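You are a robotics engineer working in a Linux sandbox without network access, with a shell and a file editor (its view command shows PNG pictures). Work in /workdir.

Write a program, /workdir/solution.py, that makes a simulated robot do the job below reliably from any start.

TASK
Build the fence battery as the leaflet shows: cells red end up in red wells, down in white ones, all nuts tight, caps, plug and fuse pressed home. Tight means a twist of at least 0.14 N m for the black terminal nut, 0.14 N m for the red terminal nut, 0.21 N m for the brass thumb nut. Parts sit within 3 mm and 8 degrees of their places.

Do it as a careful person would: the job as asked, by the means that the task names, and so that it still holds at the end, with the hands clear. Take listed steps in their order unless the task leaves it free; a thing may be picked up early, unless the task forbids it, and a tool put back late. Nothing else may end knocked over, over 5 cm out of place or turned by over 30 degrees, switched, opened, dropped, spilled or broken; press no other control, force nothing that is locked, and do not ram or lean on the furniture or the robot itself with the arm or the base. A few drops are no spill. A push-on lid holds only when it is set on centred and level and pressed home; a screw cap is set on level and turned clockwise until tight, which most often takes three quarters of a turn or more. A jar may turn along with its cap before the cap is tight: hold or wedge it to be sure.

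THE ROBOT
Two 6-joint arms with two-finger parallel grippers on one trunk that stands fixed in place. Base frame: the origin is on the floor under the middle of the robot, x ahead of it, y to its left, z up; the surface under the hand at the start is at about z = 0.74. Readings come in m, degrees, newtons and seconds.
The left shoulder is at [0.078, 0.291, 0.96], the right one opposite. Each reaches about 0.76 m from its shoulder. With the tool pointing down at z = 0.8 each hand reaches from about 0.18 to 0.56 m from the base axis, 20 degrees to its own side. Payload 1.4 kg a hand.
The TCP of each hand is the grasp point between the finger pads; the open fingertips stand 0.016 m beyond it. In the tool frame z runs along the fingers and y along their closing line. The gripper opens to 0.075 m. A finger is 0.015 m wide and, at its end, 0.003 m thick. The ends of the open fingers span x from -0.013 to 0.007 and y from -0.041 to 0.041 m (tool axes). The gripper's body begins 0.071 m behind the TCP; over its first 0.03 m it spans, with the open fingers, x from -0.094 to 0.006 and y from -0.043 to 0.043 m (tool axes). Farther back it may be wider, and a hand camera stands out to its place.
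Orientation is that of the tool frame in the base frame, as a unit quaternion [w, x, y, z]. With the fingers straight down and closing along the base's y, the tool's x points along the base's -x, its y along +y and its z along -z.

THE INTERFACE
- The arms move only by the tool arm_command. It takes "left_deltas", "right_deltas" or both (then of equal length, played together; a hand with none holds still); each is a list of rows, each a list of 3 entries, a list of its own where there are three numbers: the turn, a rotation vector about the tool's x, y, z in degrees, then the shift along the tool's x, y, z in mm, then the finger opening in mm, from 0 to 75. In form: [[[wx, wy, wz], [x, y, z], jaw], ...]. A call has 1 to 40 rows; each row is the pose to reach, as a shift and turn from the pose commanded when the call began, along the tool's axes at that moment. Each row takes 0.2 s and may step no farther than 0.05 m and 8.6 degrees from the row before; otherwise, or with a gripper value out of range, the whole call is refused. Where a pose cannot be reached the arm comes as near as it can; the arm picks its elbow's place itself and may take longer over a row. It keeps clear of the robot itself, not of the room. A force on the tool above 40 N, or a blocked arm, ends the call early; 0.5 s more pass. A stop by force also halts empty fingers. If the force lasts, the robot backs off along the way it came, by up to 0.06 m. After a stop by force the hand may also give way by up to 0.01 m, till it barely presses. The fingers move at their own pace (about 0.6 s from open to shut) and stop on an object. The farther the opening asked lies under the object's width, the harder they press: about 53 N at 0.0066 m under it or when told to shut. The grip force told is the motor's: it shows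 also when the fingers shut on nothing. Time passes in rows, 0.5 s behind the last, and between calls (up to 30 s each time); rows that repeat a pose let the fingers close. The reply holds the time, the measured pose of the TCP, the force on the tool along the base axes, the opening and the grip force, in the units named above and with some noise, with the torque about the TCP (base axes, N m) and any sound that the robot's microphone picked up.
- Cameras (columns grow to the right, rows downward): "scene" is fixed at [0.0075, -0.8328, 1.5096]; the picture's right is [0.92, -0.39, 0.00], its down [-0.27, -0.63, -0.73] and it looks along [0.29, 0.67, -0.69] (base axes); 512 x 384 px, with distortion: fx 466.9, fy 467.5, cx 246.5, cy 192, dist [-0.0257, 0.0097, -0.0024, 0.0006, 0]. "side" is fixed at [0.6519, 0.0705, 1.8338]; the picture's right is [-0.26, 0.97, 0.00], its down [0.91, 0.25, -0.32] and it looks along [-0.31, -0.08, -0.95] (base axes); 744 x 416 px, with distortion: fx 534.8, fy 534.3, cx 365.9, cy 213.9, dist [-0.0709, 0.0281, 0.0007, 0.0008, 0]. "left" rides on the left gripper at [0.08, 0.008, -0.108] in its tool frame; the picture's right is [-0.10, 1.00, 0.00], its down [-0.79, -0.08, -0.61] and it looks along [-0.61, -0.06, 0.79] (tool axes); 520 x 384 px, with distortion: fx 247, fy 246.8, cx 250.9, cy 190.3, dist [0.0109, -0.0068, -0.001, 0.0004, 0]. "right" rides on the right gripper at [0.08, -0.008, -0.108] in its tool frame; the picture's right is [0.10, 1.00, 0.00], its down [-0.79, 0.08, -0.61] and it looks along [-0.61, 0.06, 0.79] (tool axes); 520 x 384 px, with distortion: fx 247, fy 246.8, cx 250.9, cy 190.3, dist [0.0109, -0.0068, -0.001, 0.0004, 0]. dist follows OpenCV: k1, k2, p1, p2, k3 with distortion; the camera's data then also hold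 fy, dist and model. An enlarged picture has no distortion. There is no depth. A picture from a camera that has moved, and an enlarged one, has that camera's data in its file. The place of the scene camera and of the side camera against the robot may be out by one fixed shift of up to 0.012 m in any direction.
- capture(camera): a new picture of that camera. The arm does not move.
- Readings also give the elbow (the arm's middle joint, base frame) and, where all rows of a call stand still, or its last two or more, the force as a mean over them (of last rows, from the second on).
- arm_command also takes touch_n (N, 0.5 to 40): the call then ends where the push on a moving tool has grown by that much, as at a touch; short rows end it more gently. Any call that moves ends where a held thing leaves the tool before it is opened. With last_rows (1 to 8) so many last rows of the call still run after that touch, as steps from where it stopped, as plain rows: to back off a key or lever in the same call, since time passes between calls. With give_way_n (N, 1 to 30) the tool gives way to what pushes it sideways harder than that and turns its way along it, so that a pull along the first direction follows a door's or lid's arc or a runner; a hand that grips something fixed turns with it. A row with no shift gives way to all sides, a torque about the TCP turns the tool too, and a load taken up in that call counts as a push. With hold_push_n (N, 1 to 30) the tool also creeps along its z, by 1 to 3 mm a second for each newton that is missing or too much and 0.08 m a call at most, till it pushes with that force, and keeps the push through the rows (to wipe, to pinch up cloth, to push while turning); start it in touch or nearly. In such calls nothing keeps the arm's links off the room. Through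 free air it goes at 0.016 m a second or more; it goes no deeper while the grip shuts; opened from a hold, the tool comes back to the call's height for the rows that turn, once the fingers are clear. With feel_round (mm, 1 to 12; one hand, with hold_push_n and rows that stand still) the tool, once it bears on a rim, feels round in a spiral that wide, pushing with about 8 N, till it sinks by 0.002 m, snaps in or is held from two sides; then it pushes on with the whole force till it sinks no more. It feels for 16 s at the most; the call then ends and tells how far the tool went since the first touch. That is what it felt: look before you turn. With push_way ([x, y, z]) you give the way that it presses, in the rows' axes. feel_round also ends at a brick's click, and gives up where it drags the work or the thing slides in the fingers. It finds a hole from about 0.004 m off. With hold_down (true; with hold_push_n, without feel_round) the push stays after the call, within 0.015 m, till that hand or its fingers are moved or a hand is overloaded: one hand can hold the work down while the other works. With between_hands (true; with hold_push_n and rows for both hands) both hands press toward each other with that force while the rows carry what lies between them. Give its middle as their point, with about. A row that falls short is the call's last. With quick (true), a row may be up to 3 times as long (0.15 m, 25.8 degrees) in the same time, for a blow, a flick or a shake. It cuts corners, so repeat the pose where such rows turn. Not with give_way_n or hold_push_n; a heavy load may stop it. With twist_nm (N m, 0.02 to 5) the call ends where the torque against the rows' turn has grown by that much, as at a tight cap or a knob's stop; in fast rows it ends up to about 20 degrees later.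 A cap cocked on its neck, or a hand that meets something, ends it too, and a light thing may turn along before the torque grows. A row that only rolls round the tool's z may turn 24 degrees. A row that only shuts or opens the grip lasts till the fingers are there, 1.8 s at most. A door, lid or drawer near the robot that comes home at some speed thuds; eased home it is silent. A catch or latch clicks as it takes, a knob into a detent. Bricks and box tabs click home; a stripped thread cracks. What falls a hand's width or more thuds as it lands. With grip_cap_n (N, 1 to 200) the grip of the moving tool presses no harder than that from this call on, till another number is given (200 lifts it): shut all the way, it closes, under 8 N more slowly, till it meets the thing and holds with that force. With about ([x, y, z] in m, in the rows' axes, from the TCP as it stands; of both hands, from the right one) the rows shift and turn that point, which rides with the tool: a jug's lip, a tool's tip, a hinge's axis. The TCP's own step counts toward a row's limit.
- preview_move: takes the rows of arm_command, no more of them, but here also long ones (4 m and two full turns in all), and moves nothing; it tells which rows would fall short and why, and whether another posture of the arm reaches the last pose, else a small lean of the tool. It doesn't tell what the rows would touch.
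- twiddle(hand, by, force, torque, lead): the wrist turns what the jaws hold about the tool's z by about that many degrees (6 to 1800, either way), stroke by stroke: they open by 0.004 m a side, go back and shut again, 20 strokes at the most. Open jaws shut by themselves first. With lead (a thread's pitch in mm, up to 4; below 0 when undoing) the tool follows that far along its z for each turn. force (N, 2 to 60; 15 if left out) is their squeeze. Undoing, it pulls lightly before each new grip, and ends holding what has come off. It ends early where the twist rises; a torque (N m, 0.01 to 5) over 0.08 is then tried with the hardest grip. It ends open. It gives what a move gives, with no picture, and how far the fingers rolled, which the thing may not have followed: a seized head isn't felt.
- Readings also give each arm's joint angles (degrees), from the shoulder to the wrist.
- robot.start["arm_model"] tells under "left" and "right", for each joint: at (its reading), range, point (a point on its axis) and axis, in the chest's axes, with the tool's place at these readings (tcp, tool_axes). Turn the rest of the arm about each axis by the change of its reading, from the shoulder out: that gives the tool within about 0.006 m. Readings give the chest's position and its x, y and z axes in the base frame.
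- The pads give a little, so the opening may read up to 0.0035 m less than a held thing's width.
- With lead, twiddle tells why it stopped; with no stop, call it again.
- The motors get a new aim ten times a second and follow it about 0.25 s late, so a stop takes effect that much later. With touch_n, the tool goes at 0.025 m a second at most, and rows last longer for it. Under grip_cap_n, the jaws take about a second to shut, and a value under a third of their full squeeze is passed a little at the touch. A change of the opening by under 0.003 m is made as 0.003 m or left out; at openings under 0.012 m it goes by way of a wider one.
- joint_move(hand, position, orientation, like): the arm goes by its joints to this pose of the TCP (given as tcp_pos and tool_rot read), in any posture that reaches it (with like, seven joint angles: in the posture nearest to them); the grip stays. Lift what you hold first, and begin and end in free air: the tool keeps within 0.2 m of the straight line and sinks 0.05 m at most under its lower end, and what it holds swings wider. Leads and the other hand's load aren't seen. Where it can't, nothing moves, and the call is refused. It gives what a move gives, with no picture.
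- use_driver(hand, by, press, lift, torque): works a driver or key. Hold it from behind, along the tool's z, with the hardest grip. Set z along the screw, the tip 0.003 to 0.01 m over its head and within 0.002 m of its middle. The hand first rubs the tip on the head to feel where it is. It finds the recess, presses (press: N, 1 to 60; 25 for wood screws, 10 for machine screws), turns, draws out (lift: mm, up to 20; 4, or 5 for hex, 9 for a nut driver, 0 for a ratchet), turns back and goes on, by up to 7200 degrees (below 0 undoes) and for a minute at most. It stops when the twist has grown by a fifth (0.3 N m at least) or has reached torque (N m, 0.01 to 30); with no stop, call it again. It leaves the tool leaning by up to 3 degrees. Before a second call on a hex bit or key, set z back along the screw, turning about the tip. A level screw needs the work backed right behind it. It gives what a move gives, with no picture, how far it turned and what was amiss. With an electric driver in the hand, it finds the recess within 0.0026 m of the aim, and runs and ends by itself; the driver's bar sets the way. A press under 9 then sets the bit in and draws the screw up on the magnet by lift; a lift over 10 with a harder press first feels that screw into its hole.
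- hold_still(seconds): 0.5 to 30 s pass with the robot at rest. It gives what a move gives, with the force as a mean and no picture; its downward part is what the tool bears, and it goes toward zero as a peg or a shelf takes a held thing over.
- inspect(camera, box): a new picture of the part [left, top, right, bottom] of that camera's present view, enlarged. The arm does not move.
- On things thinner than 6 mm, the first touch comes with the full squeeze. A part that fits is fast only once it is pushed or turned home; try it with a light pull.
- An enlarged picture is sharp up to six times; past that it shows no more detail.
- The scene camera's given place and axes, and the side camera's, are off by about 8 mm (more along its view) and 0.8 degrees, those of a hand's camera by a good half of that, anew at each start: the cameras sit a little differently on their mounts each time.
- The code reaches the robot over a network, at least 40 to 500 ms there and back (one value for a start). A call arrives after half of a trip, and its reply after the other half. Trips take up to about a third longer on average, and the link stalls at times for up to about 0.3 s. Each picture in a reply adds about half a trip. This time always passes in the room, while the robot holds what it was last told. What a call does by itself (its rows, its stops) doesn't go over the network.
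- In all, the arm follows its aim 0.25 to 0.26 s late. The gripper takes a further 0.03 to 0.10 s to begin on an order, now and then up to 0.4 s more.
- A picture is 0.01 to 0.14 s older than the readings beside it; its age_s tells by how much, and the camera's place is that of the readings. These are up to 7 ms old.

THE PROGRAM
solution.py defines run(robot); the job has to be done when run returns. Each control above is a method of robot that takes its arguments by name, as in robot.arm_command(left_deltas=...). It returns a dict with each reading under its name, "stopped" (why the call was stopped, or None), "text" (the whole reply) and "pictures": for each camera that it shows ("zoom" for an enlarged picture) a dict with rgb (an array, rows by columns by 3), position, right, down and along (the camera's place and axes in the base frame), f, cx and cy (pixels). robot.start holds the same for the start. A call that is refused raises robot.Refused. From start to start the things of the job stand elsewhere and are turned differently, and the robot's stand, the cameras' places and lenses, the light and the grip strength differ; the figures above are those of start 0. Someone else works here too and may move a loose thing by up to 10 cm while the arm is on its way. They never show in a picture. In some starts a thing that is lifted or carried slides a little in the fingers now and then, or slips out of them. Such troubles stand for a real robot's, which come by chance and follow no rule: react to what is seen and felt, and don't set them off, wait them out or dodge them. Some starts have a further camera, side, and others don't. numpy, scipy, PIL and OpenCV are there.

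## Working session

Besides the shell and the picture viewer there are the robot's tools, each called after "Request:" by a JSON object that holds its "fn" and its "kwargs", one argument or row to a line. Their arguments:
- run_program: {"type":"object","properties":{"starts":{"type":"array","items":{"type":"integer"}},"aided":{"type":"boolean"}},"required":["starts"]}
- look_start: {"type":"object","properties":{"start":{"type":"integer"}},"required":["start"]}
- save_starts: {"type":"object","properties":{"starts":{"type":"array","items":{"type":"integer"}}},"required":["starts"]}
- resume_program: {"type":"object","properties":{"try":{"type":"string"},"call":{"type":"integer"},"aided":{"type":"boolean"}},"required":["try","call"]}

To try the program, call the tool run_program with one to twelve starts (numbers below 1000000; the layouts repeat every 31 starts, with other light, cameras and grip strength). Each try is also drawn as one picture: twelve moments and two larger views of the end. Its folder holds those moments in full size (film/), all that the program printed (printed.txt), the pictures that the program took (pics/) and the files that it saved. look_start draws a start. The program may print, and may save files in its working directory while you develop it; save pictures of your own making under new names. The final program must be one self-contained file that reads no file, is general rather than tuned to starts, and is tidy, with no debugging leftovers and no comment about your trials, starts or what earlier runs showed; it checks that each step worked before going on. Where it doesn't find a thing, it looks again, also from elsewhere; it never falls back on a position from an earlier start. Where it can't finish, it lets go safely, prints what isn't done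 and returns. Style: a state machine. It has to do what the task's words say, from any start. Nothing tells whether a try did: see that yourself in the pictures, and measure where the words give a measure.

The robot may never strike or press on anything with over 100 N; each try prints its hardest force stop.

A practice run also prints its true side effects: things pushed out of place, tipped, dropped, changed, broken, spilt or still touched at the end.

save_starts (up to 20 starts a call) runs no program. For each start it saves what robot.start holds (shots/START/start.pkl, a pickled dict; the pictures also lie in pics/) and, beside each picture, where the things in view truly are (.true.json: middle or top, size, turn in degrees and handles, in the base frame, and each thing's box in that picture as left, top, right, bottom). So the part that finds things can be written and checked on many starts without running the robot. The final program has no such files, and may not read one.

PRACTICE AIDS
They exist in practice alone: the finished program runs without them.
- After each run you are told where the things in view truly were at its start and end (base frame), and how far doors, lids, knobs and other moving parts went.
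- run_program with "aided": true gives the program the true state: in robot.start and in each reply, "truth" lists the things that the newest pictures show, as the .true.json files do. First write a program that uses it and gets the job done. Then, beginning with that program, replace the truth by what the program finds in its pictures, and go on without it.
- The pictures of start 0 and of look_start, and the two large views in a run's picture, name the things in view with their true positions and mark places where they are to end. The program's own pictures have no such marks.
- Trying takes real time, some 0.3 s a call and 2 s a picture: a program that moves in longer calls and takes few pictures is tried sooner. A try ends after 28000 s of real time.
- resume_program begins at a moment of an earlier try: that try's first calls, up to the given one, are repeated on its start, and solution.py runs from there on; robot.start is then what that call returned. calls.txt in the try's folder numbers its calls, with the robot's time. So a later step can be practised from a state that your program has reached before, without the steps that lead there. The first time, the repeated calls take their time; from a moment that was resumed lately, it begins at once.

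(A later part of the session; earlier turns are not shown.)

```bash
cd /workdir && cat src/a_geom.py src/b_models.py
```

```text
from copy import copy

import cv2
import numpy as np
from numpy.linalg import inv, norm
from scipy.spatial import ConvexHull
from scipy.spatial.transform import Rotation

MM = 1e-3
DEG = np.pi / 180
UP = np.array([0., 0., 1.])
CROSS = np.array([np.cross(np.eye(3), axis).ravel() for axis in np.eye(3)])
DOWNWARD = np.diag([-1., 1., -1.])
TABLE_Z = 0.740
TRAY_Z = 0.749


class Trouble(Exception):
    """A step did not work."""


# ---------------------------------------------------------------- rigid motions

def skew(v):
    v = np.asarray(v, float)
    return (v @ CROSS).reshape(v.shape + (3,))


def turn(v):
    """Rotation matrices of rotation vectors."""
    k = skew(v)
    angle = np.sqrt((k * k).sum((-1, -2), keepdims=True) / 2) + 1e-12
    return np.eye(3) + np.sin(angle) / angle * k + (1 - np.cos(angle)) / angle ** 2 * k @ k


def about(axis, angle):
    """Rotation matrices about x, y or z (0, 1 or 2)."""
    return turn(np.multiply.outer(angle, np.eye(3)[axis]))


def rotvec(rot):
    return Rotation.from_matrix(rot).as_rotvec()


def frame(pos=(0, 0, 0), rot=np.eye(3)):
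    m = np.zeros(np.broadcast_shapes(np.shape(pos)[:-1], rot.shape[:-2]) + (4, 4))
    m[..., :3, :3], m[..., :3, 3], m[..., 3, 3] = rot, pos, 1
    return m


def level(pos, yaw=0.):
    return frame(pos, about(2, yaw))


def apply(m, points):
    """Points given in the frame m, or in each of several frames, in outer coordinates."""
    return np.asarray(points) @ m[..., :3, :3].swapaxes(-1, -2) + (m[:3, 3] if m.ndim == 2 else m[..., None, :3, 3])


def screw(x):
    return frame(x[:3], turn(x[3:]))


def gap(a, b):
    """Shift and turn from frame a to frame b, along the outer axes."""
    return np.concatenate([b[..., :3, 3] - a[..., :3, 3], rotvec(b[..., :3, :3] @ a[..., :3, :3].swapaxes(-1, -2))], -1)


def moved(m, x):
    """Frame m shifted (and, with six numbers, turned about its origin) along the outer axes."""
    x = np.asarray(x, float)
    return frame(m[..., :3, 3] + x[..., :3], turn(x[..., 3:]) @ m[..., :3, :3] if x.shape[-1] > 3 else m[..., :3, :3])


def raised(m, height):
    return moved(m, np.multiply.outer(height, UP))


def yaw_of(m):
    return np.arctan2(m[..., 1, 0], m[..., 0, 0])


def lean_of(m):
    return np.arccos(np.clip(m[2, 2], -1, 1))


def wrap(angle, period=2 * np.pi):
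    return (angle + period / 2) % period - period / 2


def unit(v):
    return v / (norm(v, axis=-1, keepdims=True) + 1e-12)


def pointing(yaw, tilt):
    """Tool axes: fingers down, tilted ahead along the heading yaw, closing line level."""
    return about(2, yaw) @ about(1, -tilt) @ DOWNWARD


# ---------------------------------------------------------------- solids and ray casting

COLOURS = dict(
    yellow=(225, 195, 50), red=(200, 50, 45), white=(215, 210, 205), black=(55, 52, 52),
    steel=(160, 155, 155), blue=(55, 105, 180), brass=(190, 135, 35), copper=(190, 105, 50),
    green=(40, 170, 75), orange=(240, 125, 35), wood=(235, 180, 120), table=(115, 135, 100),
    glass=(165, 180, 185), finger=(45, 45, 47))
LOOKS = dict(
    blue=lambda r, g, b: (b > 1.25 * r) & (b > 1.05 * g),
    red=lambda r, g, b: (r > 1.4 * g) & (g < 1.25 * b + 12),
    orange=lambda r, g, b: (r > 1.35 * g) & (g > 1.25 * b),
    green=lambda r, g, b: (g > 1.6 * r) & (g > 1.15 * b),
    black=lambda r, g, b: (g < 125) & (np.maximum(r, g) - b < .45 * g + 14) & (b < 1.2 * r + 10),
    white=lambda r, g, b: (b > .78 * r) & (r > .94 * g) & (g > 80),
    brass=lambda r, g, b: ((b < .6 * g) & (r > g) & (r < 2.1 * g)) | (g > 235),
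    copper=lambda r, g, b: ((r > 1.25 * g) & (g > 1.1 * b)) | (r > 245),
    steel=lambda r, g, b: (r < 1.35 * b + 10) & (b < 1.2 * r + 5),
    table=lambda r, g, b: (g > .93 * r) & (g > 1.05 * b))


class Prism:
    """An upright cylinder (size: radius), cone (top: upper radius) or box (size: two half widths), in mm.

    edges names the outlines that show in pictures: top, bottom, sides, hole."""

    def __init__(self, size, z0, z1, colour, at=(0, 0), hole=0, edges='ts', top=None):
        self.size, self.hole, self.at = (np.array(v, float) * MM for v in (size, hole, at))
        self.round = self.size.ndim == 0
        self.z0, self.z1, self.colour, self.edges = z0 * MM, z1 * MM, colour, edges
        self.top = self.size if top is None else np.array(top * MM)
        self.taper = 0. if top is None else (top - size) / (z1 - z0)

    @staticmethod
    def _between(start, way, low, high):
        way = np.where(np.abs(way) < 1e-9, 1e-9, way)
        a, b = (low - start) / way, (high - start) / way
        return np.minimum(a, b), np.maximum(a, b)

    def _walls(self, eye, rays, size, taper=0.):
        q = eye[:2] - self.at
        if size.ndim:
            a, b = self._between(q, rays[:, :2], -size, size)
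            return a.max(1), b.min(1)
        radius, growth = size + taper * (eye[2] - self.z0), taper * rays[:, 2]
        a, b = (rays[:, :2] ** 2).sum(1) - growth ** 2 + 1e-12, rays[:, :2] @ q - radius * growth
        disc = b * b - a * (q @ q - radius ** 2)
        root = np.sqrt(np.maximum(disc, 0))
        enter = np.where((a < 0) & (growth < 0), -np.inf, (-b - root) / a)
        return np.where(disc > 0, enter, np.inf), np.where((a < 0) & (growth > 0), np.inf, (root - b) / a)

    def hit(self, eye, rays):
        """Where the rays enter and leave, and how bright the face is that they meet."""
        a, b = self._walls(eye, rays, self.size, self.taper)
        za, zb = self._between(eye[2], rays[:, 2], self.z0, self.z1)
        enter, shade = np.maximum(a, za), np.where((za > a) | (self.taper < -.9 and self.z1 - self.z0 > 1.5 * MM), 1., .75)
        if self.hole.any():
            h0, h1 = self._walls(eye, rays, self.hole)
            inside = (h0 <= enter) & (enter < h1)
            enter, shade = np.where(inside, h1, enter), np.where(inside, .45, shade)
        return enter, np.minimum(b, zb), shade

    def _loop(self, size, z, step):
        if not size.ndim:
            a = np.linspace(0, 2 * np.pi, max(12, int(2 * np.pi * size / step)), endpoint=False)
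            ring = self.at + size * np.c_[np.cos(a), np.sin(a)]
            return [(np.c_[ring, np.full(len(a), z)], np.c_[-np.sin(a), np.cos(a), 0 * a])]
        c = self.at + size * np.array([[1, 1], [-1, 1], [-1, -1], [1, -1], [1, 1]])
        return [segment([*p, z], [*q, z], step) for p, q in zip(c, c[1:])]

    def outline(self, eye, step):
        parts = []
        for key, size, z in (('t', self.top, self.z1), ('b', self.size, self.z0), ('h', self.hole, self.z1)):
            if key in self.edges:
                parts += self._loop(size, z, step)
        if 's' in self.edges:
            q, radius, ways = eye[:2] - self.at, self.size + self.taper * (eye[2] - self.z0), []
            if not self.round:
                ways = np.array([[1, 1], [-1, 1], [-1, -1], [1, -1]])
            elif norm(q) > 1.1 * abs(radius):
                a = np.arctan2(q[1], q[0]) + np.array([1, -1]) * np.arccos(radius / norm(q))
                ways = np.c_[np.cos(a), np.sin(a)]
            parts += [segment([*self.at + self.size * w, self.z0], [*self.at + self.top * w, self.z1], step) for w in ways]
        return parts

    def corners(self):
        a = np.arange(16) * np.pi / 8
        ways = np.c_[np.cos(a), np.sin(a)] if self.round else np.array([[1, 1], [-1, 1], [-1, -1], [1, -1]])
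        return np.vstack([np.c_[self.at + size * ways, np.full(len(ways), z)] for size, z in ((self.size, self.z0), (self.top, self.z1))])


class Hull:
    """The convex solid round some corners (mm), with the lines of it that show in pictures."""

    def __init__(self, corners, colour, lines=()):
        self.points = np.array(corners) * MM
        self.planes = np.unique(ConvexHull(self.points).equations.round(7), axis=0)
        self.colour, self.lines = colour, np.array(lines, float) * MM

    def hit(self, eye, rays):
        slope = rays @ self.planes[:, :3].T
        slope = np.where(np.abs(slope) < 1e-9, 1e-9, slope)
        t = -(self.planes[:, :3] @ eye + self.planes[:, 3]) / slope
        return np.where(slope < 0, t, -np.inf).max(1), np.where(slope > 0, t, np.inf).min(1), np.ones(len(rays))

    def outline(self, eye, step):
        return [segment(a, b, step) for a, b in self.lines]

    def corners(self):
        return self.points


def segment(a, b, step):
    a, b = np.array(a), np.array(b)
    n = max(1, int(norm(b - a) / step))
    return a + np.outer((np.arange(n) + .5) / n, b - a), np.tile(unit(b - a), (n, 1))


class Shape:
    """Solids that make up one rigid thing."""

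    def __init__(self, *solids):
        self.solids = solids
        self.pieces = [solid.corners() for solid in solids]
        self.corners = np.vstack(self.pieces)
        self.middle = (self.corners.min(0) + self.corners.max(0)) / 2
        self.radius = norm(self.corners - self.middle, axis=1).max()

    def around(self, pose, margin):
        """Points round the thing at this pose, with a margin to all sides."""
        return (apply(pose, self.corners)[:, None] + circle(margin, 4)).reshape(-1, 3)


def cast(scene, eye, rays):
    """Distance, plain colour and name of the colour of what the rays meet first in a list of (pose, shape)."""
    depth, colour, paint = np.full(len(rays), np.inf), np.full((len(rays), 3), 110.), np.full(len(rays), '', object)
    for pose, shape in scene:
        start, ways = apply(inv(pose), eye), rays @ pose[:3, :3]
        ahead = shape.middle - start
        near = np.flatnonzero((ways @ ahead) ** 2 > ahead @ ahead - shape.radius ** 2)
        for solid in shape.solids if len(near) else ():
            enter, leave, shade = solid.hit(start, ways[near])
            first = (enter < leave) & (enter > 0) & (enter < depth[near])
            depth[near[first]], paint[near[first]] = enter[first], solid.colour
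            colour[near[first]] = np.outer(shade[first], COLOURS[solid.colour])
    return depth, colour, paint


def heights(scene, points):
    """The height of a scene at the spots of these points."""
    eye = points.mean(0) + 30 * UP
    rays = unit(points - eye)
    return eye[2] + cast(scene, eye, rays)[0] * rays[:, 2]


def circle(radius, count):
    angles = np.arange(count) * 2 * np.pi / count
    return radius * np.c_[np.cos(angles), np.sin(angles), 0 * angles]


class Relief:
    """The height of a scene at each spot, with the things made wider by each of several margins."""

    MARGINS = np.array([0, 1.5, 3, 5, 8, 12]) * MM
    CORNER, CELLS = np.array([-.1, -.8]), (1600, 1000)

    def __init__(self, scene):
        self.maps = np.zeros((len(self.MARGINS),) + self.CELLS, np.int16)
        pieces = [apply(pose, piece) for pose, shape in scene for piece in shape.pieces]
        for piece in sorted((p for p in pieces if p[:, 2].max() > TABLE_Z + MM), key=lambda p: p[:, 2].max()):
            outline = cv2.convexHull(np.int32((piece[:, :2] - self.CORNER) / MM * 16))
            top = round((piece[:, 2].max() - TABLE_Z) / MM)
            for heights, margin in zip(self.maps, self.MARGINS):
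                cv2.fillConvexPoly(heights, outline, top, shift=4)
                if margin:
                    cv2.polylines(heights, [outline], True, top, int(2 * margin / MM), shift=4)

    def room(self, points):
        """For each set of points the widest margin that they all keep; below zero if one lies inside a thing."""
        cell = np.clip(np.rint((points[..., :2] - self.CORNER) / MM).astype(int), 0, np.array(self.CELLS[::-1]) - 1)
        kept = (self.maps[:, cell[..., 1], cell[..., 0]] < (points[..., 2] - TABLE_Z) / MM).all(-1).sum(0)
        return np.r_[-MM, self.MARGINS][kept]


# ---------------------------------------------------------------- the things (mm)

WELLS = [((x, y), colour) for x in (50, 2) for y, colour in ((76, 'red'), (28, 'white'), (-28, 'red'), (-76, 'white'))]
POSTS = [(26, 52), (26, -52)]
TERMINALS = dict(black=(-62, 98.2), red=(-62, -98.2))
SOCKET, FUSE_SLOT = (-62, -34.1), (-62, 34.1)

HOLDER = Shape(
    Prism((85, 135), 0, 5, 'steel', edges='t'), Prism((52, 105), 5, 13.2, 'black', (26, 0), edges='t'),
    Prism((21.9, 124.5), 5, 48.2, 'yellow', (-62, 0)), Prism(12.5, 48, 62.2, 'steel', SOCKET, hole=8.1, edges='th'),
    Prism((5.9, 15.4), 48.8, 63, 'black', FUSE_SLOT, edges='tsb'),
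    *(Prism(20.9, 13.2, 34, colour, at, hole=16.1, edges='tsh') for at, colour in WELLS),
    *(Prism((5.9, 5.9), 13.2, 91, 'black', at) for at in POSTS), *(Prism(4, 91, 130.3, 'steel', at) for at in POSTS),
    *(solid for colour, at in TERMINALS.items() for solid in (
        Prism(15.9, 48, 51.1, colour, at, edges='t'), Prism(9, 51, 54, 'brass', at, edges='t'),
        Prism(2.9, 54, 67.5, 'brass', at, edges=''))))
TABLE = (np.eye(4), Shape(Prism((3000, 3000), 700, TABLE_Z / MM, 'table', edges='')))
STAND = Shape(Prism((105, 400), 700, 925, 'black', (20, 0), edges=''))
BOARD = [[(x + z * .42, y, z) for x in (0, 3) for y in (212, -212) for z in (low, low + 50)] for low in range(0, 300, 50)]
LEAFLET = Shape(Hull(BOARD[0], 'white', [(BOARD[0][0], BOARD[0][2]), BOARD[0][:2], BOARD[0][2:4]]),
                *(Hull(slab, 'white') for slab in BOARD[1:]), Prism((100, 212), 0, 300, 'white', (226, 0), edges=''))
WOOD = (np.eye(4), Shape(Prism((3000, 3000), 700, TRAY_Z / MM, 'wood', edges='')))


def tray(half_width, *fittings):
    return Shape(Prism((166, half_width), 0, 9, 'wood', edges='tb'), *fittings)


ROW = (93, 31, -31, -93)
LEFT_TRAY = tray(136.5, *(Prism(21.3, 9, 22.5, 'wood', (x, y), hole=17.5, edges='tsh') for x in (55.5, 120.2) for y in ROW),
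                 Prism(12.9, 9, 22.3, 'wood', (-30, -93), hole=8.7, edges='tsh'), Prism((6, 16), 9, 22.3, 'wood', (-30, -31), edges=''),
                 *(Prism(2.2, 9, 14, 'wood', (-30, y), edges='') for y in ROW[:2]))
RIGHT_TRAY = tray(135, *(Prism((41, 3.5), 9, 17, 'wood', (115, y), edges='') for y in (75, -75)),
                  *(Prism(4, 9, 18, 'wood', (19.5, y), edges='') for y in (60, -60)),
                  *(Prism(3, 9, 15, 'wood', (-62, y), edges='') for y in ROW))


class Kind:
    """A kind of part, standing as it is fitted, with its foot at the origin.

    widths: its width between the fingers, for a round grip one number, else one for each quarter turn of the hand.
    holds: the heights above its foot to which the fingertips may come down, the best first.
    sides: how many ways round it fits; 0 for any.
    lies: if it can fall over, how far from its foot it is then gripped, and the height of its axis."""

    def __init__(self, name, shape, widths, holds, sides=0, weight=0., lies=None):
        self.name, self.shape, self.widths, self.holds = name, shape, widths, np.array(holds) * MM
        self.sides, self.weight, self.height = sides, weight, shape.corners[:, 2].max()
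        self.skin = np.vstack([shape.corners] + [p for solid in shape.solids for p, _ in solid.outline(UP, 6 * MM)])
        turns = np.arange(0, 360 / sides, 10) * DEG if sides else [0.]
        self.standing = [level([0, 0, 0], yaw) for yaw in turns]
        self.waist, self.fallen = None, []
        if lies:
            self.waist, axis = np.array(lies) * MM
            self.fallen = [level([0, 0, axis], yaw) @ frame([-self.height / 2, 0, 0], about(1, np.pi / 2))
                           for yaw in np.arange(0, 360, 15) * DEG]


def lathe(colour, *profile, hole=0):
    """The solids of a turned part, from pairs of radius and height."""
    return [Prism(r0, z0, z1, colour, hole=hole, top=r1, edges='ts' + 'b' * (z0 == profile[0][1]))
            for (r0, z0), (r1, z1) in zip(profile, profile[1:])]


def cell(name, low, high, split, disc):
    return Kind(name, Shape(Prism(16, .9, split, low, edges='sb'), *lathe(high, (16, split), (16, 68.5), (15, 69.5)),
                            Prism(disc, 0, 70, 'steel', edges='t')), 32, (50, 55, 59), weight=1.4, lies=(45, 16))


def terminal_nut(colour):
    return Kind(colour + ' terminal nut', Shape(*lathe(colour, (13.5, .4), (13.5, 14.5), (12.55, 19.1), (8.9, 21.25))),
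                27, (1.5, 5), lies=(9, 13.5))


CORNER = [(37.25, 28, 0), (36.5, 31.6, 0), (34.5, 34.5, 0), (31.6, 36.5, 0), (28, 37.25, 0)]
SHEET = np.array([np.vstack(apply(level(z * UP, np.arange(4) * np.pi / 2), CORNER)) for z in (0, 2)])
SHEET_EDGES = np.stack([SHEET, np.roll(SHEET, 1, 1)], 2).reshape(-1, 2, 3)

CELL_UP = cell('cell, red end up', 'blue', 'red', 57.9, 6.9)
CELL_DOWN = cell('cell, red end down', 'red', 'blue', 11.2, 13.9)
PLATE = Kind('link plate', Shape(Hull(np.vstack(SHEET), 'copper', SHEET_EDGES), Prism(13.05, 2, 16, 'black', hole=(6.25, 6.25), edges='tsbh')),
             26, (2.5, 4.5), 4, 1.2)
THUMB_NUT = Kind('brass thumb nut', Shape(*lathe('brass', (13.35, 0), (14, .55), (14, 13.42), (13.44, 14), hole=4.8)), 28, (1.5, 4), weight=.6, lies=(7, 14))
GUARD = Kind('guard', Shape(Prism((44, 100), 0, 4, 'glass', edges='t'), Prism((26, 7.3), 4, 24, 'black', edges='tsb'),
                            *(Prism(4.9, 0, 4.1, 'wood', (0, y), edges='t') for y in (52, -52))), (14.6, 52), (6,), 2, 1.)
CAP = Kind('white cap', Shape(*lathe('white', (9, 0), (9, 14.8), (6, 17.9))), 18, (2, 4), lies=(9, 9))
BLACK_NUT, RED_NUT = terminal_nut('black'), terminal_nut('red')
FUSE = Kind('fuse', Shape(Prism((4.1, 14), 12, 32, 'orange', edges='tsb'), *(Prism((.4, 3.8), 0, 12, 'glass', (0, y), edges='sb') for y in (6.7, -6.7))),
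            (28, 8.2), (15, 18), 2, lies=(22, 4.1))
PLUG = Kind('plug', Shape(*lathe('brass', (6.8, 0), (8, 1.4), (8, 12.5)), *lathe('black', (12, 12.5), (12, 23.9)),
                          *lathe('green', (11, 23.9), (9.95, 28.7), (7.05, 33.3), (2, 34.6))), 24, (14, 16), lies=(18, 12))


class Part:
    """One loose part: where it is known to be, or how it sits in a hand."""

    def __init__(self, kind, pose=None):
        self.kind, self.pose, self.in_hand, self.fitted, self.last_seen = kind, pose, None, False, None


def fingers(opening, rim=0.):
    """The two fingers as their camera sees them, in the tool's frame; rim makes them that much thicker."""
    solids = []
    for side in (1, -1):
        def section(near, far, z_near, z_far, inner, outer, far_inner, far_outer):
            return [(x, side * (opening / 2 + y), z) for x, z, ys in
                    ((near + rim, z_near, (inner - rim, outer + rim)), (far - rim, z_far, (far_inner - rim, far_outer + rim))) for y in ys]
        tip = section(7, -5, 13 + 2 * rim, 13 + 2 * rim, -.4, 2.8, -.4, 2.8)
        knee = section(7, -28.3, -13, -13, .8, 7.5, .8, 7.5)
        root = section(7, -49, -58, -36, 3.3, 26.2, 1.8, 7.5)
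        solids += [Hull(tip + knee, 'finger', [(tip[1], knee[1]), (tip[2], knee[2]), (tip[0], tip[1])]),
                   Hull(knee + root, 'finger', [(knee[1], root[1]), (knee[2], root[2])])]
    return solids


def gripper_shadow(opening):
    """A shape that covers all that the gripper hides from its camera."""
    roots = [Prism((52, 26), -200, -52, 'finger', (-42, side * (opening / 2 + 24)), edges='') for side in (1, -1)]
    return Shape(*fingers(opening, 1.2), *roots, Prism((55, 50), -200, -62, 'finger', (-45, 0), edges=''))


def hand_points(opening):
    """Points on the skin of the gripper, its motor and its camera, in the tool's frame."""
    points = []
    for z in (16, 12, 7, 2, -4, -10, -16, -23, -30, -37, -44, -51, -57, -64):
        far = np.interp(-z, [-16, 36, 48, 57], [-5, -51, -70, -94])
        thick = np.interp(-z, [-16, 13, 57], [3, 7.5, 26])
        for x in np.linspace(far, 7, int((7 - far) / 7) + 2):
            outer = min(thick, 3 + .75 * (x - far) + max(0, -z - 30) * .6)
            across = np.linspace(0, outer, int(outer / 7) + 2) if x in (far, 7) else (0, outer)
            points += [(x, side * (opening / 2 + y), z) for y in across for side in (1, -1)]
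    points += [(x, y, -63 if abs(y) < opening / 2 else -68) for x in np.linspace(-94, 8, 15) for y in np.linspace(-44, 44, 13)]
    points += [(x, y, -90) for x in (-94, 8) for y in np.linspace(-44, 44, 13)]
    points += [(x, y, z) for x, z in ((68, -112), (80, -100), (92, -100), (106, -112), (106, -128)) for y in np.linspace(-23, 23, 7)]
    points += [(x, y, -116) for x in np.arange(-10, 70, 7) for y in (-10, 0, 10)]
    points += [(-44 + r * np.cos(a), r * np.sin(a), z) for r, z in ((32, -130), (42, -170), (55, -210)) for a in np.arange(20) * np.pi / 10]
    return np.array(points) * MM
```

```bash
cd /workdir && cat src/c_vision.py
```

```text
# ---------------------------------------------------------------- pictures

CHROMA = 2.5


def tones(rgb):
    """Colours on a scale on which hue counts for more than light and shade do."""
    logs = np.log(rgb + 35)
    return (CHROMA * logs - (CHROMA - 1) * logs.mean(-1, keepdims=True)) / 2


class View:
    """A picture without distortion and the pose of the camera that took it."""

    def __init__(self, picture):
        self.rgb, self.f = picture['rgb'], picture['f']
        self.centre = np.array([picture['cx'], picture['cy']])
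        if 'dist' in picture:
            lens = np.array([[self.f, 0, picture['cx']], [0, picture['fy'], picture['cy']], [0, 0, 1]])
            plain = np.array([[self.f, 0, picture['cx']], [0, self.f, picture['cy']], [0, 0, 1]])
            self.rgb = cv2.undistort(self.rgb, lens, np.array(picture['dist'], float), None, plain)
        axes = np.c_[picture['right'], picture['down'], picture['along']]
        self.read = frame(picture['position'], Rotation.from_matrix(axes).as_matrix())
        self.pose = self.read
        self.smooth = cv2.GaussianBlur(self.rgb.astype(np.float32), (0, 0), .8)
        self.tones, self.riders = tones(self.smooth), []

    def pixels(self, points):
        q = apply(inv(self.pose), points)
        return self.centre + self.f * q[..., :2] / np.maximum(q[..., 2:], MM)

    def rays(self, uv):
        uv = np.reshape(uv, (-1, 2))
        return unit(np.c_[(uv - self.centre) / self.f, np.ones(len(uv))] @ self.pose[:3, :3].T)

    def ground(self, uv, z):
        """The points at height z that these pixels show."""
        rays, eye = self.rays(uv), self.pose[:3, 3]
        return eye + rays * ((z - eye[2]) / np.minimum(rays[:, 2:], -.05))

    @staticmethod
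    def sample(image, uv):
        uv = uv.astype(np.float32)
        return cv2.remap(image, uv[..., 0], uv[..., 1], cv2.INTER_LINEAR, borderMode=cv2.BORDER_REPLICATE)

    def inside(self, uv, rim=3):
        return (uv > rim).all(-1) & (uv < np.array(self.rgb.shape[1::-1]) - 1 - rim).all(-1)

    def carried(self):
        """The shapes that ride with the camera: the fingers and what they hold."""
        return [(self.pose @ pose, shape) for pose, shape in self.riders]


class Edges:
    """Points on the outline of a thing that a view should show, with the colour step across each."""

    def __init__(self, view, pose, shape, others, step):
        eye = view.pose[:3, 3]
        parts = [(*part, np.full(len(part[0]), k)) for k, solid in enumerate(shape.solids)
                 for part in solid.outline(apply(inv(pose), eye), step)]
        points, along, owner = (np.concatenate(x) for x in zip(*parts))
        world = apply(pose, points)
        uv = view.pixels(world)
        keep = view.inside(uv) & ((world - eye) @ view.pose[:3, 2] > .02)
        points, along, owner, world, uv = (x[keep] for x in (points, along, owner, world, uv))
        normal = unit(view.pixels(apply(pose, points + along * 1e-4)) - uv)[:, ::-1] * [-1, 1]
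        probes = np.vstack([uv + normal * side for side in (.3, -.3, 2.5, -2.5)])
        rays = view.rays(probes)
        own, rest = cast([(pose, shape)], eye, rays), cast(others + view.carried(), eye, rays)
        front = own[0] < rest[0] + 3 * MM
        depth, colour = np.where(front, own[0], rest[0]).reshape(4, -1), tones(np.where(front[:, None], own[1], rest[1]).reshape(4, -1, 3))
        far, change = norm(world - eye, axis=1), colour[0] - colour[1]
        keep = ((depth[:2].max(0) > far - 1.5 * MM) & (depth[:2].min(0) > far - 4 * MM)
                & (norm(change, axis=1) > np.maximum(.15, 2 * norm(colour[:2] - colour[2:], axis=2).max(0))))
        self.view, self.pose = view, pose
        self.points, self.owner, self.uv, self.normal, self.change = (
            x[keep] for x in (points, owner, uv, normal, unit(change)))

    def __len__(self):
        return len(self.points)

    def _along(self, uv):
        """The picture's colour at these pixels, measured along each point's expected step."""
        return np.einsum('pkc,pc->pk', self.view.sample(self.view.tones, uv), self.change)

    def peaks(self, reach):
        """Offsets across the outline at which the picture has such a step, and how clear each is."""
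        offsets = np.arange(-reach - 2, reach + 2.1, .5)
        line = self.view.sample(self.view.tones, self.uv[:, None] + self.normal[:, None] * offsets[:, None])
        step = line[:, 4:] - line[:, :-4]
        step = np.maximum(np.einsum('pkc,pc->pk', step, self.change), .45 * norm(step, axis=2))
        a, m, b = step[:, :-2], step[:, 1:-1], step[:, 2:]
        peak = (m > a) & (m >= b) & (m > .025)
        place = offsets[3:-3] + peak * .25 * (a - b) / np.minimum(a + b - 2 * m, -1e-6)
        return place, peak * np.minimum(m / .15, 1) * np.minimum(m / (m.max(1, keepdims=True) + 1e-6) + .3, 1)

    def slopes(self):
        """Pixels across the outline for each unit of shift and turn of the thing."""
        return np.stack([((self.view.pixels(apply(self.pose @ screw(x), self.points)) - self.uv) * self.normal).sum(1)
                         for x in np.eye(6) * 1e-5], 1) / 1e-5

    def scores(self, poses, across):
        """How well the outline fits, from 0 to the number of its points, with the thing at each of these poses."""
        total = []
        for some in np.array_split(poses, len(poses) // 4000 + 1):
            uv = self.view.pixels(apply(some, self.points)).swapaxes(0, 1)
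            side = self.normal[:, None] * max(across, 1.5)
            step = self._along(uv + side) - self._along(uv - side)
            total.append((np.clip(step / .2, -.4, 1) * self.view.inside(uv)).sum(0))
        return np.concatenate(total)


class Faces:
    """Points on the faces of a thing that a view should show, with their colours."""

    def __init__(self, view, pose, shape, others):
        eye, uv = view.pose[:3, 3], view.pixels(apply(pose, shape.corners))
        grid = np.stack(np.meshgrid(*np.linspace(uv.min(0), uv.max(0), 15)[1:-1].T), -1).reshape(-1, 2)
        rays = view.rays(grid)
        depth, _, paint = cast([(pose, shape)], eye, rays)
        solid = np.isin(paint, list(LOOKS))
        keep = solid & view.inside(grid) & (depth < cast(others + view.carried(), eye, rays)[0] + MM)
        self.view, self.shown = view, keep.sum() / max(1, solid.sum())
        self.points, self.paint = apply(inv(pose), eye + rays[keep] * depth[keep, None]), paint[keep]

    def likeness(self, poses, most=200):
        """The share of the points that have their colour, with the thing at each of these poses."""
        product, total = np.ones(len(poses)), 0.
        for name in set(self.paint):
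            points = self.points[self.paint == name]
            uv = self.view.pixels(apply(poses, points[::len(points) // most + 1]))
            share = LOOKS[name](*np.moveaxis(self.view.sample(self.view.smooth, uv), -1, 0)).mean(-1)
            product, total = product * (.03 + .97 * share) ** len(points) ** .5, total + len(points) ** .5
        return product ** (1 / total) if total else 0 * product


def search(views, guess, shape, others, reach, stride, step=2 * MM, axes=np.eye(3)):
    """The pose on a grid round a guess at which a thing's outline fits best, and how well (0 to 1).

    reach gives the extent of the grid along three axes and as a turn about the last of them."""
    edges = [e for e in (Edges(v, guess, shape, others, step) for v in views) if len(e)]
    count = sum(map(len, edges))
    if count < 8:
        return guess, 0.
    strides = [stride] * 3 + [stride / shape.radius * 1.3]
    grid = np.stack(np.meshgrid(*(np.arange(-int(r / s), int(r / s) + 1) * s for r, s in zip(reach, strides))), -1).reshape(-1, 4)
    poses = moved(guess, np.c_[grid[:, :3] @ axes.T, np.outer(grid[:, 3], axes[:, 2])])
    score = sum(e.scores(poses, .7 * stride * e.view.f / norm(guess[:3, 3] - e.view.pose[:3, 3])) for e in edges) / count
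    best = (score - .03 * ((grid / (np.array(reach) + 1e-9)) ** 2).sum(1)).argmax()
    return poses[best], score[best]


class Fit:
    """The pose near a guess at which a thing's outline meets the edges in one or more views.

    spread holds the expected error of the guess along and about the given axes, else the thing's own;
    within is how far from the outline the edges are sought."""

    FLAW, INDEPENDENT = .25 * MM, 60

    def __init__(self, views, guess, shape, others, spread, within, step=3 * MM, axes=None):
        self.pose, self.score, self.info, self.count = guess, 0., np.zeros((6, 6)), 0
        scale = np.kron(np.eye(2), np.eye(3) if axes is None else guess[:3, :3].T @ axes) / spread
        prior, drift = scale @ scale.T, np.zeros(6)
        size = np.median([view.f / norm(apply(guess, shape.middle) - view.pose[:3, 3]) for view in views])
        first, last = max(6, within * size), max(3, 2 * self.FLAW * size)
        for reach in np.geomspace(first, last, 2 + round(np.log(first / last) / .6)).round():
            self.edges = [e for e in (Edges(v, self.pose, shape, others, step) for v in views) if len(e)]
            self.count = sum(map(len, self.edges))
            if self.count < 8:
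                self.score = 0.
                return
            place, weight = (np.concatenate(x) for x in zip(*(e.peaks(reach) for e in self.edges)))
            slopes, x = np.concatenate([e.slopes() for e in self.edges]), np.zeros(6)
            flaw = (self.FLAW * norm(slopes[:, :3], axis=1)) ** 2
            share = 1 / (1 + self.count / self.INDEPENDENT)
            for blur in np.geomspace(reach * .6, max(.6, reach * .15), 8):
                w = weight * np.exp(-.5 * ((place - (slopes @ x)[:, None]) / blur) ** 2)
                total = w.sum(1)
                self.found = total / (total + .15)
                weighted = slopes.T * self.found * share / (.3 * blur ** 2 + .1 + flaw)
                self.info = weighted @ slopes
                x = np.linalg.solve(self.info + prior, weighted @ ((w * place).sum(1) / (total + 1e-9)) - prior @ drift)
            self.pose = self.pose @ screw(x)
            drift = gap(np.eye(4), inv(guess) @ self.pose)
            self.score = float(self.found.mean())



def plainest(*fits):
    """The first of some fits, unless a later one is clearly better."""
    return max(fits, key=lambda fit: fit.score + .07 * (fit is fits[0]))
```

```bash
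cd /workdir && cat src/d_arm.py
```

```text
# ---------------------------------------------------------------- one arm

JOINTS = [0, 1, 3, 4, 5, 6]
DEAD_BAND = np.array([.15, 1.15, .9, .7, .8, .68]) * DEG
SHAKE_NEAR, SHAKE_FAR = np.array([[.6, 3.5, -4., 2.3, .9, 1.15], [.6, 4.3, -5.3, 2.9, .9, 1.15]]) * DEG
SHAKE_ROWS = np.array([2, 1, 1, 1, 2, 2])
STIFFNESS = np.array([80., 80, 80, 10, 10, 10])
WRIST = np.array([0, 0, 0, 1, 1, 1])
FINGERTIP = np.array([0, 0, .016])
CAMERA_SIZE = np.array([520, 384])


class Chain:
    """The kinematics of an arm as its motors tell them."""

    SQUARE = np.array([0, 0, 90, 90, 90, 0]) * DEG
    LEAST_BEND = 16 * DEG

    def __init__(self, start, side):
        model, chest = start['arm_model'][side], np.array(start['chest position'])
        self.zero = np.array(model['at'])[JOINTS] * DEG
        self.low, self.high = (np.array(model['range'])[JOINTS] * DEG).T
        self.points, self.axes = np.array(model['point'])[JOINTS] + chest, unit(np.array(model['axis'])[JOINTS])
        self.tool = frame(model['tcp'] + chest, Rotation.from_matrix(np.transpose(model['tool_axes'])).as_matrix())
        tool, points, axes = self.forward(self.SQUARE)
        wrist = np.r_[points[5, :2], points[4, 2]]
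        self.wrist_in_tool, self.wrist_length = apply(inv(tool), wrist), norm(wrist - points[3])
        self.shoulder, self.upper, self.fore = points[1] - points[0], norm(points[2] - points[1]), points[3] - points[2]
        self.signs = np.sign(axes[np.arange(6), [2, 1, 1, 1, 0, 2]])

    def forward(self, q):
        """The tool's pose, and the joints' points and axes."""
        turns = turn(self.axes * (q - self.zero)[..., None])
        rot, pos, points, axes = np.eye(3), np.zeros(q.shape[:-1] + (3,)), [], []
        for i in range(6):
            points.append(rot @ self.points[i] + pos)
            rot = rot @ turns[..., i, :, :]
            axes.append(rot @ self.axes[i])
            pos = points[i] - rot @ self.points[i]
        return frame(pos, rot) @ self.tool, np.stack(points, -2), np.stack(axes, -2)

    def jacobian(self, q):
        pose, points, axes = self.forward(q)
        return pose, np.vstack([np.cross(axes, pose[:3, 3] - points).T, axes.T])

    def inverse(self, goal):
        """Joint angles for tool poses, and how much more the elbow is bent than it has to be."""
        wrist = goal[..., :3, 3] + goal[..., :3, :3] @ self.wrist_in_tool - self.points[0]
        heading = np.arctan2(wrist[..., 1], wrist[..., 0])
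        rot = about(2, -heading) @ goal[..., :3, :3] @ DOWNWARD
        pitch, side = np.arctan2(-rot[..., 0, 2], rot[..., 2, 2]), -np.arcsin(np.clip(rot[..., 1, 2], -1, 1))
        roll = np.arctan2(rot[..., 1, 0], rot[..., 1, 1])
        ahead = norm(wrist[..., :2], axis=-1) - self.wrist_length * np.sin(pitch) - self.shoulder[0]
        above = wrist[..., 2] + self.wrist_length * np.cos(pitch) - self.shoulder[2]
        fore = norm(self.fore)
        cosine = (ahead ** 2 + above ** 2 - self.upper ** 2 - fore ** 2) / (2 * self.upper * fore)
        bend = np.arccos(np.clip(cosine, -1, np.cos(self.LEAST_BEND)))
        lean = np.arctan2(ahead, above) - np.arctan2(fore * np.sin(bend), self.upper + fore * np.cos(bend))
        elbow = bend - np.arctan2(self.fore[0], self.fore[2])
        angles = np.stack([heading, lean, elbow, -pitch - lean - elbow, side, roll], -1)
        return self.SQUARE + self.signs * angles, np.arccos(np.clip(cosine, -1, 1)) - self.LEAST_BEND


class Calibration:
    """Where the hand's camera truly is at given motor angles, learnt from views of a known thing.

    The unknowns: the arm's base, the camera's mount, and for each joint an offset, its play and a ripple."""

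    SPREAD = np.r_[30 * MM, 30 * MM, 10 * MM, .8 * DEG, .8 * DEG, 4 * DEG, [1.2 * MM] * 3, [.3 * DEG] * 3,
                   np.array([1, 1, 1, 3, 3, 3]) * DEG, [.04 * DEG] * 6, [.15 * DEG] * 12]
    USUAL = np.r_[np.zeros(18), np.array([.17, .06, .01, .02, .095, .07]) * DEG, np.zeros(12)]
    NOISE = np.r_[[.4 * MM] * 3, [.07 * DEG] * 3]

    def __init__(self, chain, mount):
        self.chain, self.mount = chain, mount
        self.x, self.seen = self.USUAL.copy(), []

    def offsets(self, q, way):
        fixed, play, sine, cosine = self.x[12:].reshape(4, 6)
        return fixed - play * way + sine * np.sin(2 * q) + cosine * np.cos(2 * q)

    def base(self):
        foot = frame(self.chain.points[0])
        return foot @ screw(self.x[:6]) @ inv(foot)

    def true_mount(self):
        return self.mount @ screw(self.x[6:12])

    def camera(self, q, way):
        return self.base() @ self.chain.forward(q + self.offsets(q, way))[0] @ self.true_mount()

    def _slopes(self, q, way):
        base = self.base()
        tool, points, axes = self.chain.forward(q + self.offsets(q, way))
        pose, points, axes = base @ tool @ self.true_mount(), apply(base, points), axes @ base[:3, :3].T
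        joints = np.vstack([np.cross(axes, pose[:3, 3] - points).T, axes.T])
        foot = np.eye(6)
        foot[:3, 3:] = -skew(pose[:3, 3] - points[0])
        terms = [joints * factor for factor in (1, -way, np.sin(2 * q), np.cos(2 * q))]
        return pose, np.hstack([foot, np.kron(np.eye(2), pose[:3, :3]), *terms])

    def learn(self, q, way, pose, covariance):
        self.seen = self.seen[:14] + self.seen[14:][-45:]
        self.seen.append((q, way, pose, inv(covariance + np.diag(self.NOISE ** 2))))
        for _ in range(3 if len(self.seen) < 6 else 1):
            normal, pull = np.diag(self.SPREAD ** -2.), (self.USUAL - self.x) / self.SPREAD ** 2
            for q, way, pose, weight in self.seen:
                guess, slopes = self._slopes(q, way)
                miss = gap(guess, pose)
                trust = 1 / (1 + miss @ weight @ miss / 40) if len(self.seen) > 5 else 1
                normal += trust * slopes.T @ weight @ slopes
                pull += trust * slopes.T @ weight @ miss
            self.x = self.x + np.linalg.solve(normal, pull)


class Arm:
    """Moves one arm in true coordinates and takes pictures with its camera."""

    def __init__(self, robot, side):
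        self.robot, self.side, self.sign = robot, side, 1 if side == 'left' else -1
        self.chain = Chain(robot.start, side)
        self.way, self.jaw, self.load = np.zeros(6), 75., None
        self.droop, self.droop_weight = np.array([0, .6, 1.4, 0, 0, 0]) * DEG, np.array([np.inf, .5, .2, np.inf, np.inf, np.inf])
        self._note(robot.start)
        self.aim, self.goal = self.q.copy(), self.q.copy()
        first = View(robot.start['pictures'][side])
        self.lens = first.f, first.centre
        self.given_mount = inv(self.chain.forward(self.q)[0]) @ first.read
        self.calibration = Calibration(self.chain, self.given_mount)

    # -- readings and kinematics

    def _note(self, reply):
        self.reply = reply
        q = np.array(reply[self.side + '_joint angles'])[JOINTS] * DEG
        pose, jac = self.chain.jacobian(q)
        miss = reply[self.side + '_tcp_pos'] - pose[:3, 3]
        self.q = q + jac[:3].T @ np.linalg.solve(jac[:3] @ jac[:3].T + .02 * np.eye(3), miss)
        self.opening = reply[self.side + '_opening'] / MM
        self.force = np.array(reply.get(self.side + '_mean force', reply[self.side + '_force']))

    @property
    def mount(self):
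        return self.calibration.mount

    def tool_at(self, q, way=0.):
        return self.calibration.camera(q, way) @ inv(self.mount)

    def tool(self):
        return self.tool_at(self.q, self.way)

    def solve(self, goal):
        """Motor angles that put the true tool at the goals, and the angle to spare; below zero: out of reach."""
        cal, chain = self.calibration, self.chain
        link, bend = chain.inverse(inv(cal.base()) @ goal @ self.mount @ inv(cal.true_mount()))
        q = link - cal.offsets(link - cal.offsets(link, 0.), 0.)
        low, high = chain.low + 4 * DEG, chain.high - 4 * DEG
        return np.clip(q, low, high), np.minimum(bend, np.minimum(q - low, high - q).min(-1))

    def bearing(self, point):
        way = point - apply(self.calibration.base(), self.chain.points[0])
        return np.arctan2(way[..., 1], way[..., 0])

    # -- motion

    def anchor(self):
        """Make the commanded pose a known one."""
        pose = self.chain.forward(self.aim)[0]
        turned = np.roll(Rotation.from_matrix(pose[:3, :3]).as_quat(), 1)
        self._note(self.robot.joint_move(hand=self.side, position=pose[:3, 3].tolist(), orientation=turned.tolist()))

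    def send(self, aims, jaw=None, **options):
        """Play a list of aims for the motors, one row each; True if they all ran."""
        self.jaw = self.jaw if jaw is None else float(np.clip(jaw, 0, 75))
        for i in range(0, len(aims), 40):
            chunk = np.array(aims[i:i + 40])
            steps = inv(self.chain.forward(self.aim)[0]) @ self.chain.forward(chunk)[0]
            rows = [[(rotvec(s[:3, :3]) / DEG).tolist(), (s[:3, 3] / MM).tolist(), self.jaw] for s in steps]
            self._note(self.robot.arm_command(**{self.side + '_deltas': rows}, **options))
            for change in np.diff(np.vstack([self.aim, chunk]), axis=0):
                self.way = np.clip(self.way + change / (DEAD_BAND + .1 * DEG), -1, 1)
            self.aim = chunk[-1]
            if self.reply['stopped']:
                self.aim, self.goal = self.q.copy(), self.q.copy()
                return False
        return True

    def steps(self, start, waypoints, length=.036, angle=7 * DEG):
        """Motor angles along straight lines in joint space, in steps that a row may take."""
        path = []
        for q in waypoints:
            poses = self.chain.forward(np.linspace(start, q, 9))[0]
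            way = 8 * gap(poses[:-1], poses[1:])
            n = int(np.ceil(max(norm(way[:, :3], axis=1).max() / length, norm(way[:, 3:], axis=1).max() / angle,
                                np.abs(q - start).max() / (1.3 * angle), .1)))
            path += [start + (q - start) * k / n for k in range(1, n + 1)]
            start = q
        return path

    def line(self, start, goal, step=.01):
        """Motor angles along the straight way between two true poses."""
        way = gap(start, goal)
        n = int(np.ceil(max(norm(way[:3]) / step, norm(way[3:]) / (5 * DEG), .1)))
        return list(self.solve(moved(start, np.outer(np.arange(1, n + 1) / n, way)))[0])

    def strain(self, q, force, point):
        """How far the aims must lie beyond q for this point of the tool to push with this force."""
        tool, jac = self.chain.jacobian(np.asarray(q))
        return jac.T @ np.r_[force, np.cross(tool[:3, :3] @ point, force)] / STIFFNESS

    def rest_aim(self, q, push=0.):
        """The aims with which the motors would stand at q without friction, pushing the load down with that force."""
        aim = q + self.droop * self.chain.jacobian(q)[1][2]
        if self.load is None:
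            return aim + self.strain(q, -push * UP, FINGERTIP)
        return aim + self.strain(q, (self.load.kind.weight - push) * UP, self.load.in_hand[:3, 3])

    def follow(self, path, jaw=None, rest=1, push=0., **options):
        """Run along motor angles, leading each joint by its friction."""
        aims, last, lead = [], self.goal, np.clip((self.aim - self.rest_aim(self.goal, push)) / DEAD_BAND, -1, 1)
        for q in path:
            lead = np.clip(lead + (q - last) / (.25 * DEG), -1, 1)
            aims.append(self.rest_aim(q, push) + .8 * lead * DEAD_BAND)
            last = q
        self.goal, pace = last, 2 if options.get('quick') else 1
        return self.send(self.steps(self.aim, aims, pace * .048, pace * 8.3 * DEG) + aims[-1:] * rest, jaw, **options)

    def tremble(self, aims, size=1., jaw=None, **options):
        """Play aims with a tremble that takes the friction out of the joints and dies away at the end."""
        far = np.clip((abs(self.chain.jacobian(self.q)[1][2, 1]) - .3) / .25, 0, 1)
        rows = np.arange(-len(aims), 8)[:, None] // SHAKE_ROWS
        sizes = np.minimum(1, 1 - .7 * (rows + 1) * SHAKE_ROWS / 8) * (-1.) ** rows * size
        aims = np.array(aims + aims[-1:] * 10) + np.vstack([sizes, np.zeros((2, 6))]) * (SHAKE_NEAR + far * (SHAKE_FAR - SHAKE_NEAR))
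        done = self.send(self.steps(self.aim, aims, .1, 16 * DEG), jaw, quick=True, **options)
        self.way = self.way * (size == 0)
        return done

    def shake(self, path, jaw=None, push=0.):
        """Run along motor angles, trembling; the downward push may be one number for each step.

        Friction counts in the force that stops the arm, so after a stop it goes on with less of a tremble."""
        aims, first = [self.rest_aim(q, f) for q, f in zip(path, push * np.ones(len(path)))], 0
        for size in 1, .7, .4:
            self.goal = path[-1]
            if self.tremble(aims[first:], size, jaw):
                return
            first = norm(np.array(path) - self.q, axis=1).argmin()
        raise Trouble(f'the {self.side} arm is blocked')

    def settle(self, goal, within=1.2 * MM, tries=3, point=(0, 0, 0)):
        """Bring the tool in free air to a nearby pose, exactly; returns by how much the point misses its place."""
        q = self.solve(goal)[0]
        lever = self.chain.jacobian(q)[1][2]
        for _ in range(tries):
            self.shake(self.steps(self.goal, [q], .008, 2 * DEG))
            self.droop_weight = .9 * self.droop_weight + lever ** 2
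            self.droop = self.droop + np.clip(q - self.q, -.7 * DEG, .7 * DEG) * lever / self.droop_weight
            miss = norm((apply(self.tool(), point) - apply(goal, point)) * [1, 1, .6])
            if miss < within:
                break
        return miss

    def landing(self, target):
        """The turns of the shoulder and the wrist that bring the foot of the load to a pose, and the foot's slopes."""
        tool, jac = self.tool(), self.chain.jacobian(self.q)[1]
        foot = tool @ self.load.in_hand
        slopes = np.vstack([jac[:3] - skew(foot[:3, 3] - tool[:3, 3]) @ jac[3:], jac[5]])
        turns = np.zeros(6)
        turns[[1, 3, 4, 5]] = np.linalg.solve(slopes[:, [1, 3, 4, 5]], gap(foot, target)[[0, 1, 2, 5]] * [1, 1, 1, self.load.kind.sides > 0])
        return turns, slopes

    def trim(self, target, within=.8 * MM, tries=2):
        """Set the wrist so that the shoulder alone will bring the foot of the load down on the target."""
        for attempt in range(tries + 1):
            turns, slopes = self.landing(target)
            miss = slopes @ (turns * WRIST)
            miss = norm((miss - slopes[:, 1] * miss[2] / slopes[2, 1]) * [1, 1, 1, .04])
            if miss < within + attempt * .3 * MM or attempt == tries:
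                return miss
            self.tremble([self.aim + turns * WRIST * (.7 if attempt else 1)] * 2, WRIST)

    def land(self, target, beyond=7 * MM):
        """Lower the load by the shoulder alone, on an arc that friction cannot bend."""
        turns, slopes = self.landing(target)
        shoulder = np.eye(6)[1]
        first = shoulder * (self.rest_aim(self.q) + DEAD_BAND - self.aim)
        rest = shoulder * (turns[1] - beyond / slopes[2, 1])
        self.send([self.aim + first + rest * k for k in (0, .25, .5, .75, 1, 1)])
        self.goal = self.q.copy()

    def set_jaw(self, jaw, rows=3, **options):
        self.send([self.aim] * rows, jaw, **options)

    # -- pictures

    def pixels(self, camera, points):
        p = apply(inv(camera), points)
        return self.lens[1] + self.lens[0] * p[..., :2] / np.maximum(p[..., 2:], .02)

    def look(self, points=None, zoom=6.):
        """A picture, enlarged round the given true points if there are any."""
        low, high = np.zeros(2), CAMERA_SIZE
        if points is not None:
            uv = np.clip(self.pixels(self.calibration.camera(self.q, self.way), points), 0, CAMERA_SIZE)
            half = CAMERA_SIZE / 2 * np.clip((np.ptp(uv, axis=0) / CAMERA_SIZE).max(), 1 / zoom, 1)
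            middle = np.clip((uv.min(0) + uv.max(0)) / 2, half, CAMERA_SIZE - half)
            low, high = middle - half, middle + half
        view = View(self.robot.inspect(camera=self.side, box=[round(v) for v in (*low, *high)])['pictures']['zoom'])
        view.q, view.way = self.chain.inverse(view.read @ inv(self.given_mount))[0], self.way.copy()
        view.pose = self.calibration.camera(view.q, view.way)
        view.tool = view.pose @ inv(self.mount)
        view.riders = [(inv(self.mount), gripper_shadow(self.opening))]
        if self.load:
            view.riders.append((inv(self.mount) @ self.load.in_hand, self.load.kind.shape))
        return view

    def gripping(self, width):
        return abs(self.opening - (width - 1.2)) < 2.2

    def find_fingers(self):
        """Measure where the camera sits on the gripper; True if the fingers showed clearly."""
        mount = self.given_mount
        for jaw, zoom, spread in ((60, 1.5, 6 * MM), (16, 4, 1.5 * MM), (60, 4, .7 * MM)):
            self.set_jaw(jaw, 4)
            shape = Shape(*fingers(self.opening))
            view = self.look(apply(self.tool(), shape.corners[shape.corners[:, 2] > -.02] * 1.2), zoom)
            view.pose, view.riders = mount, []
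            guess = search([view], np.eye(4), shape, [], [3 * spread] * 3 + [0], spread / 4)[0]
            fit = Fit([view], guess, shape, [], [spread] * 3 + [.004] * 3, MM + spread / 2, MM)
            mount = inv(fit.pose) @ mount
        self.calibration.mount = mount
        return fit.score > .6
```

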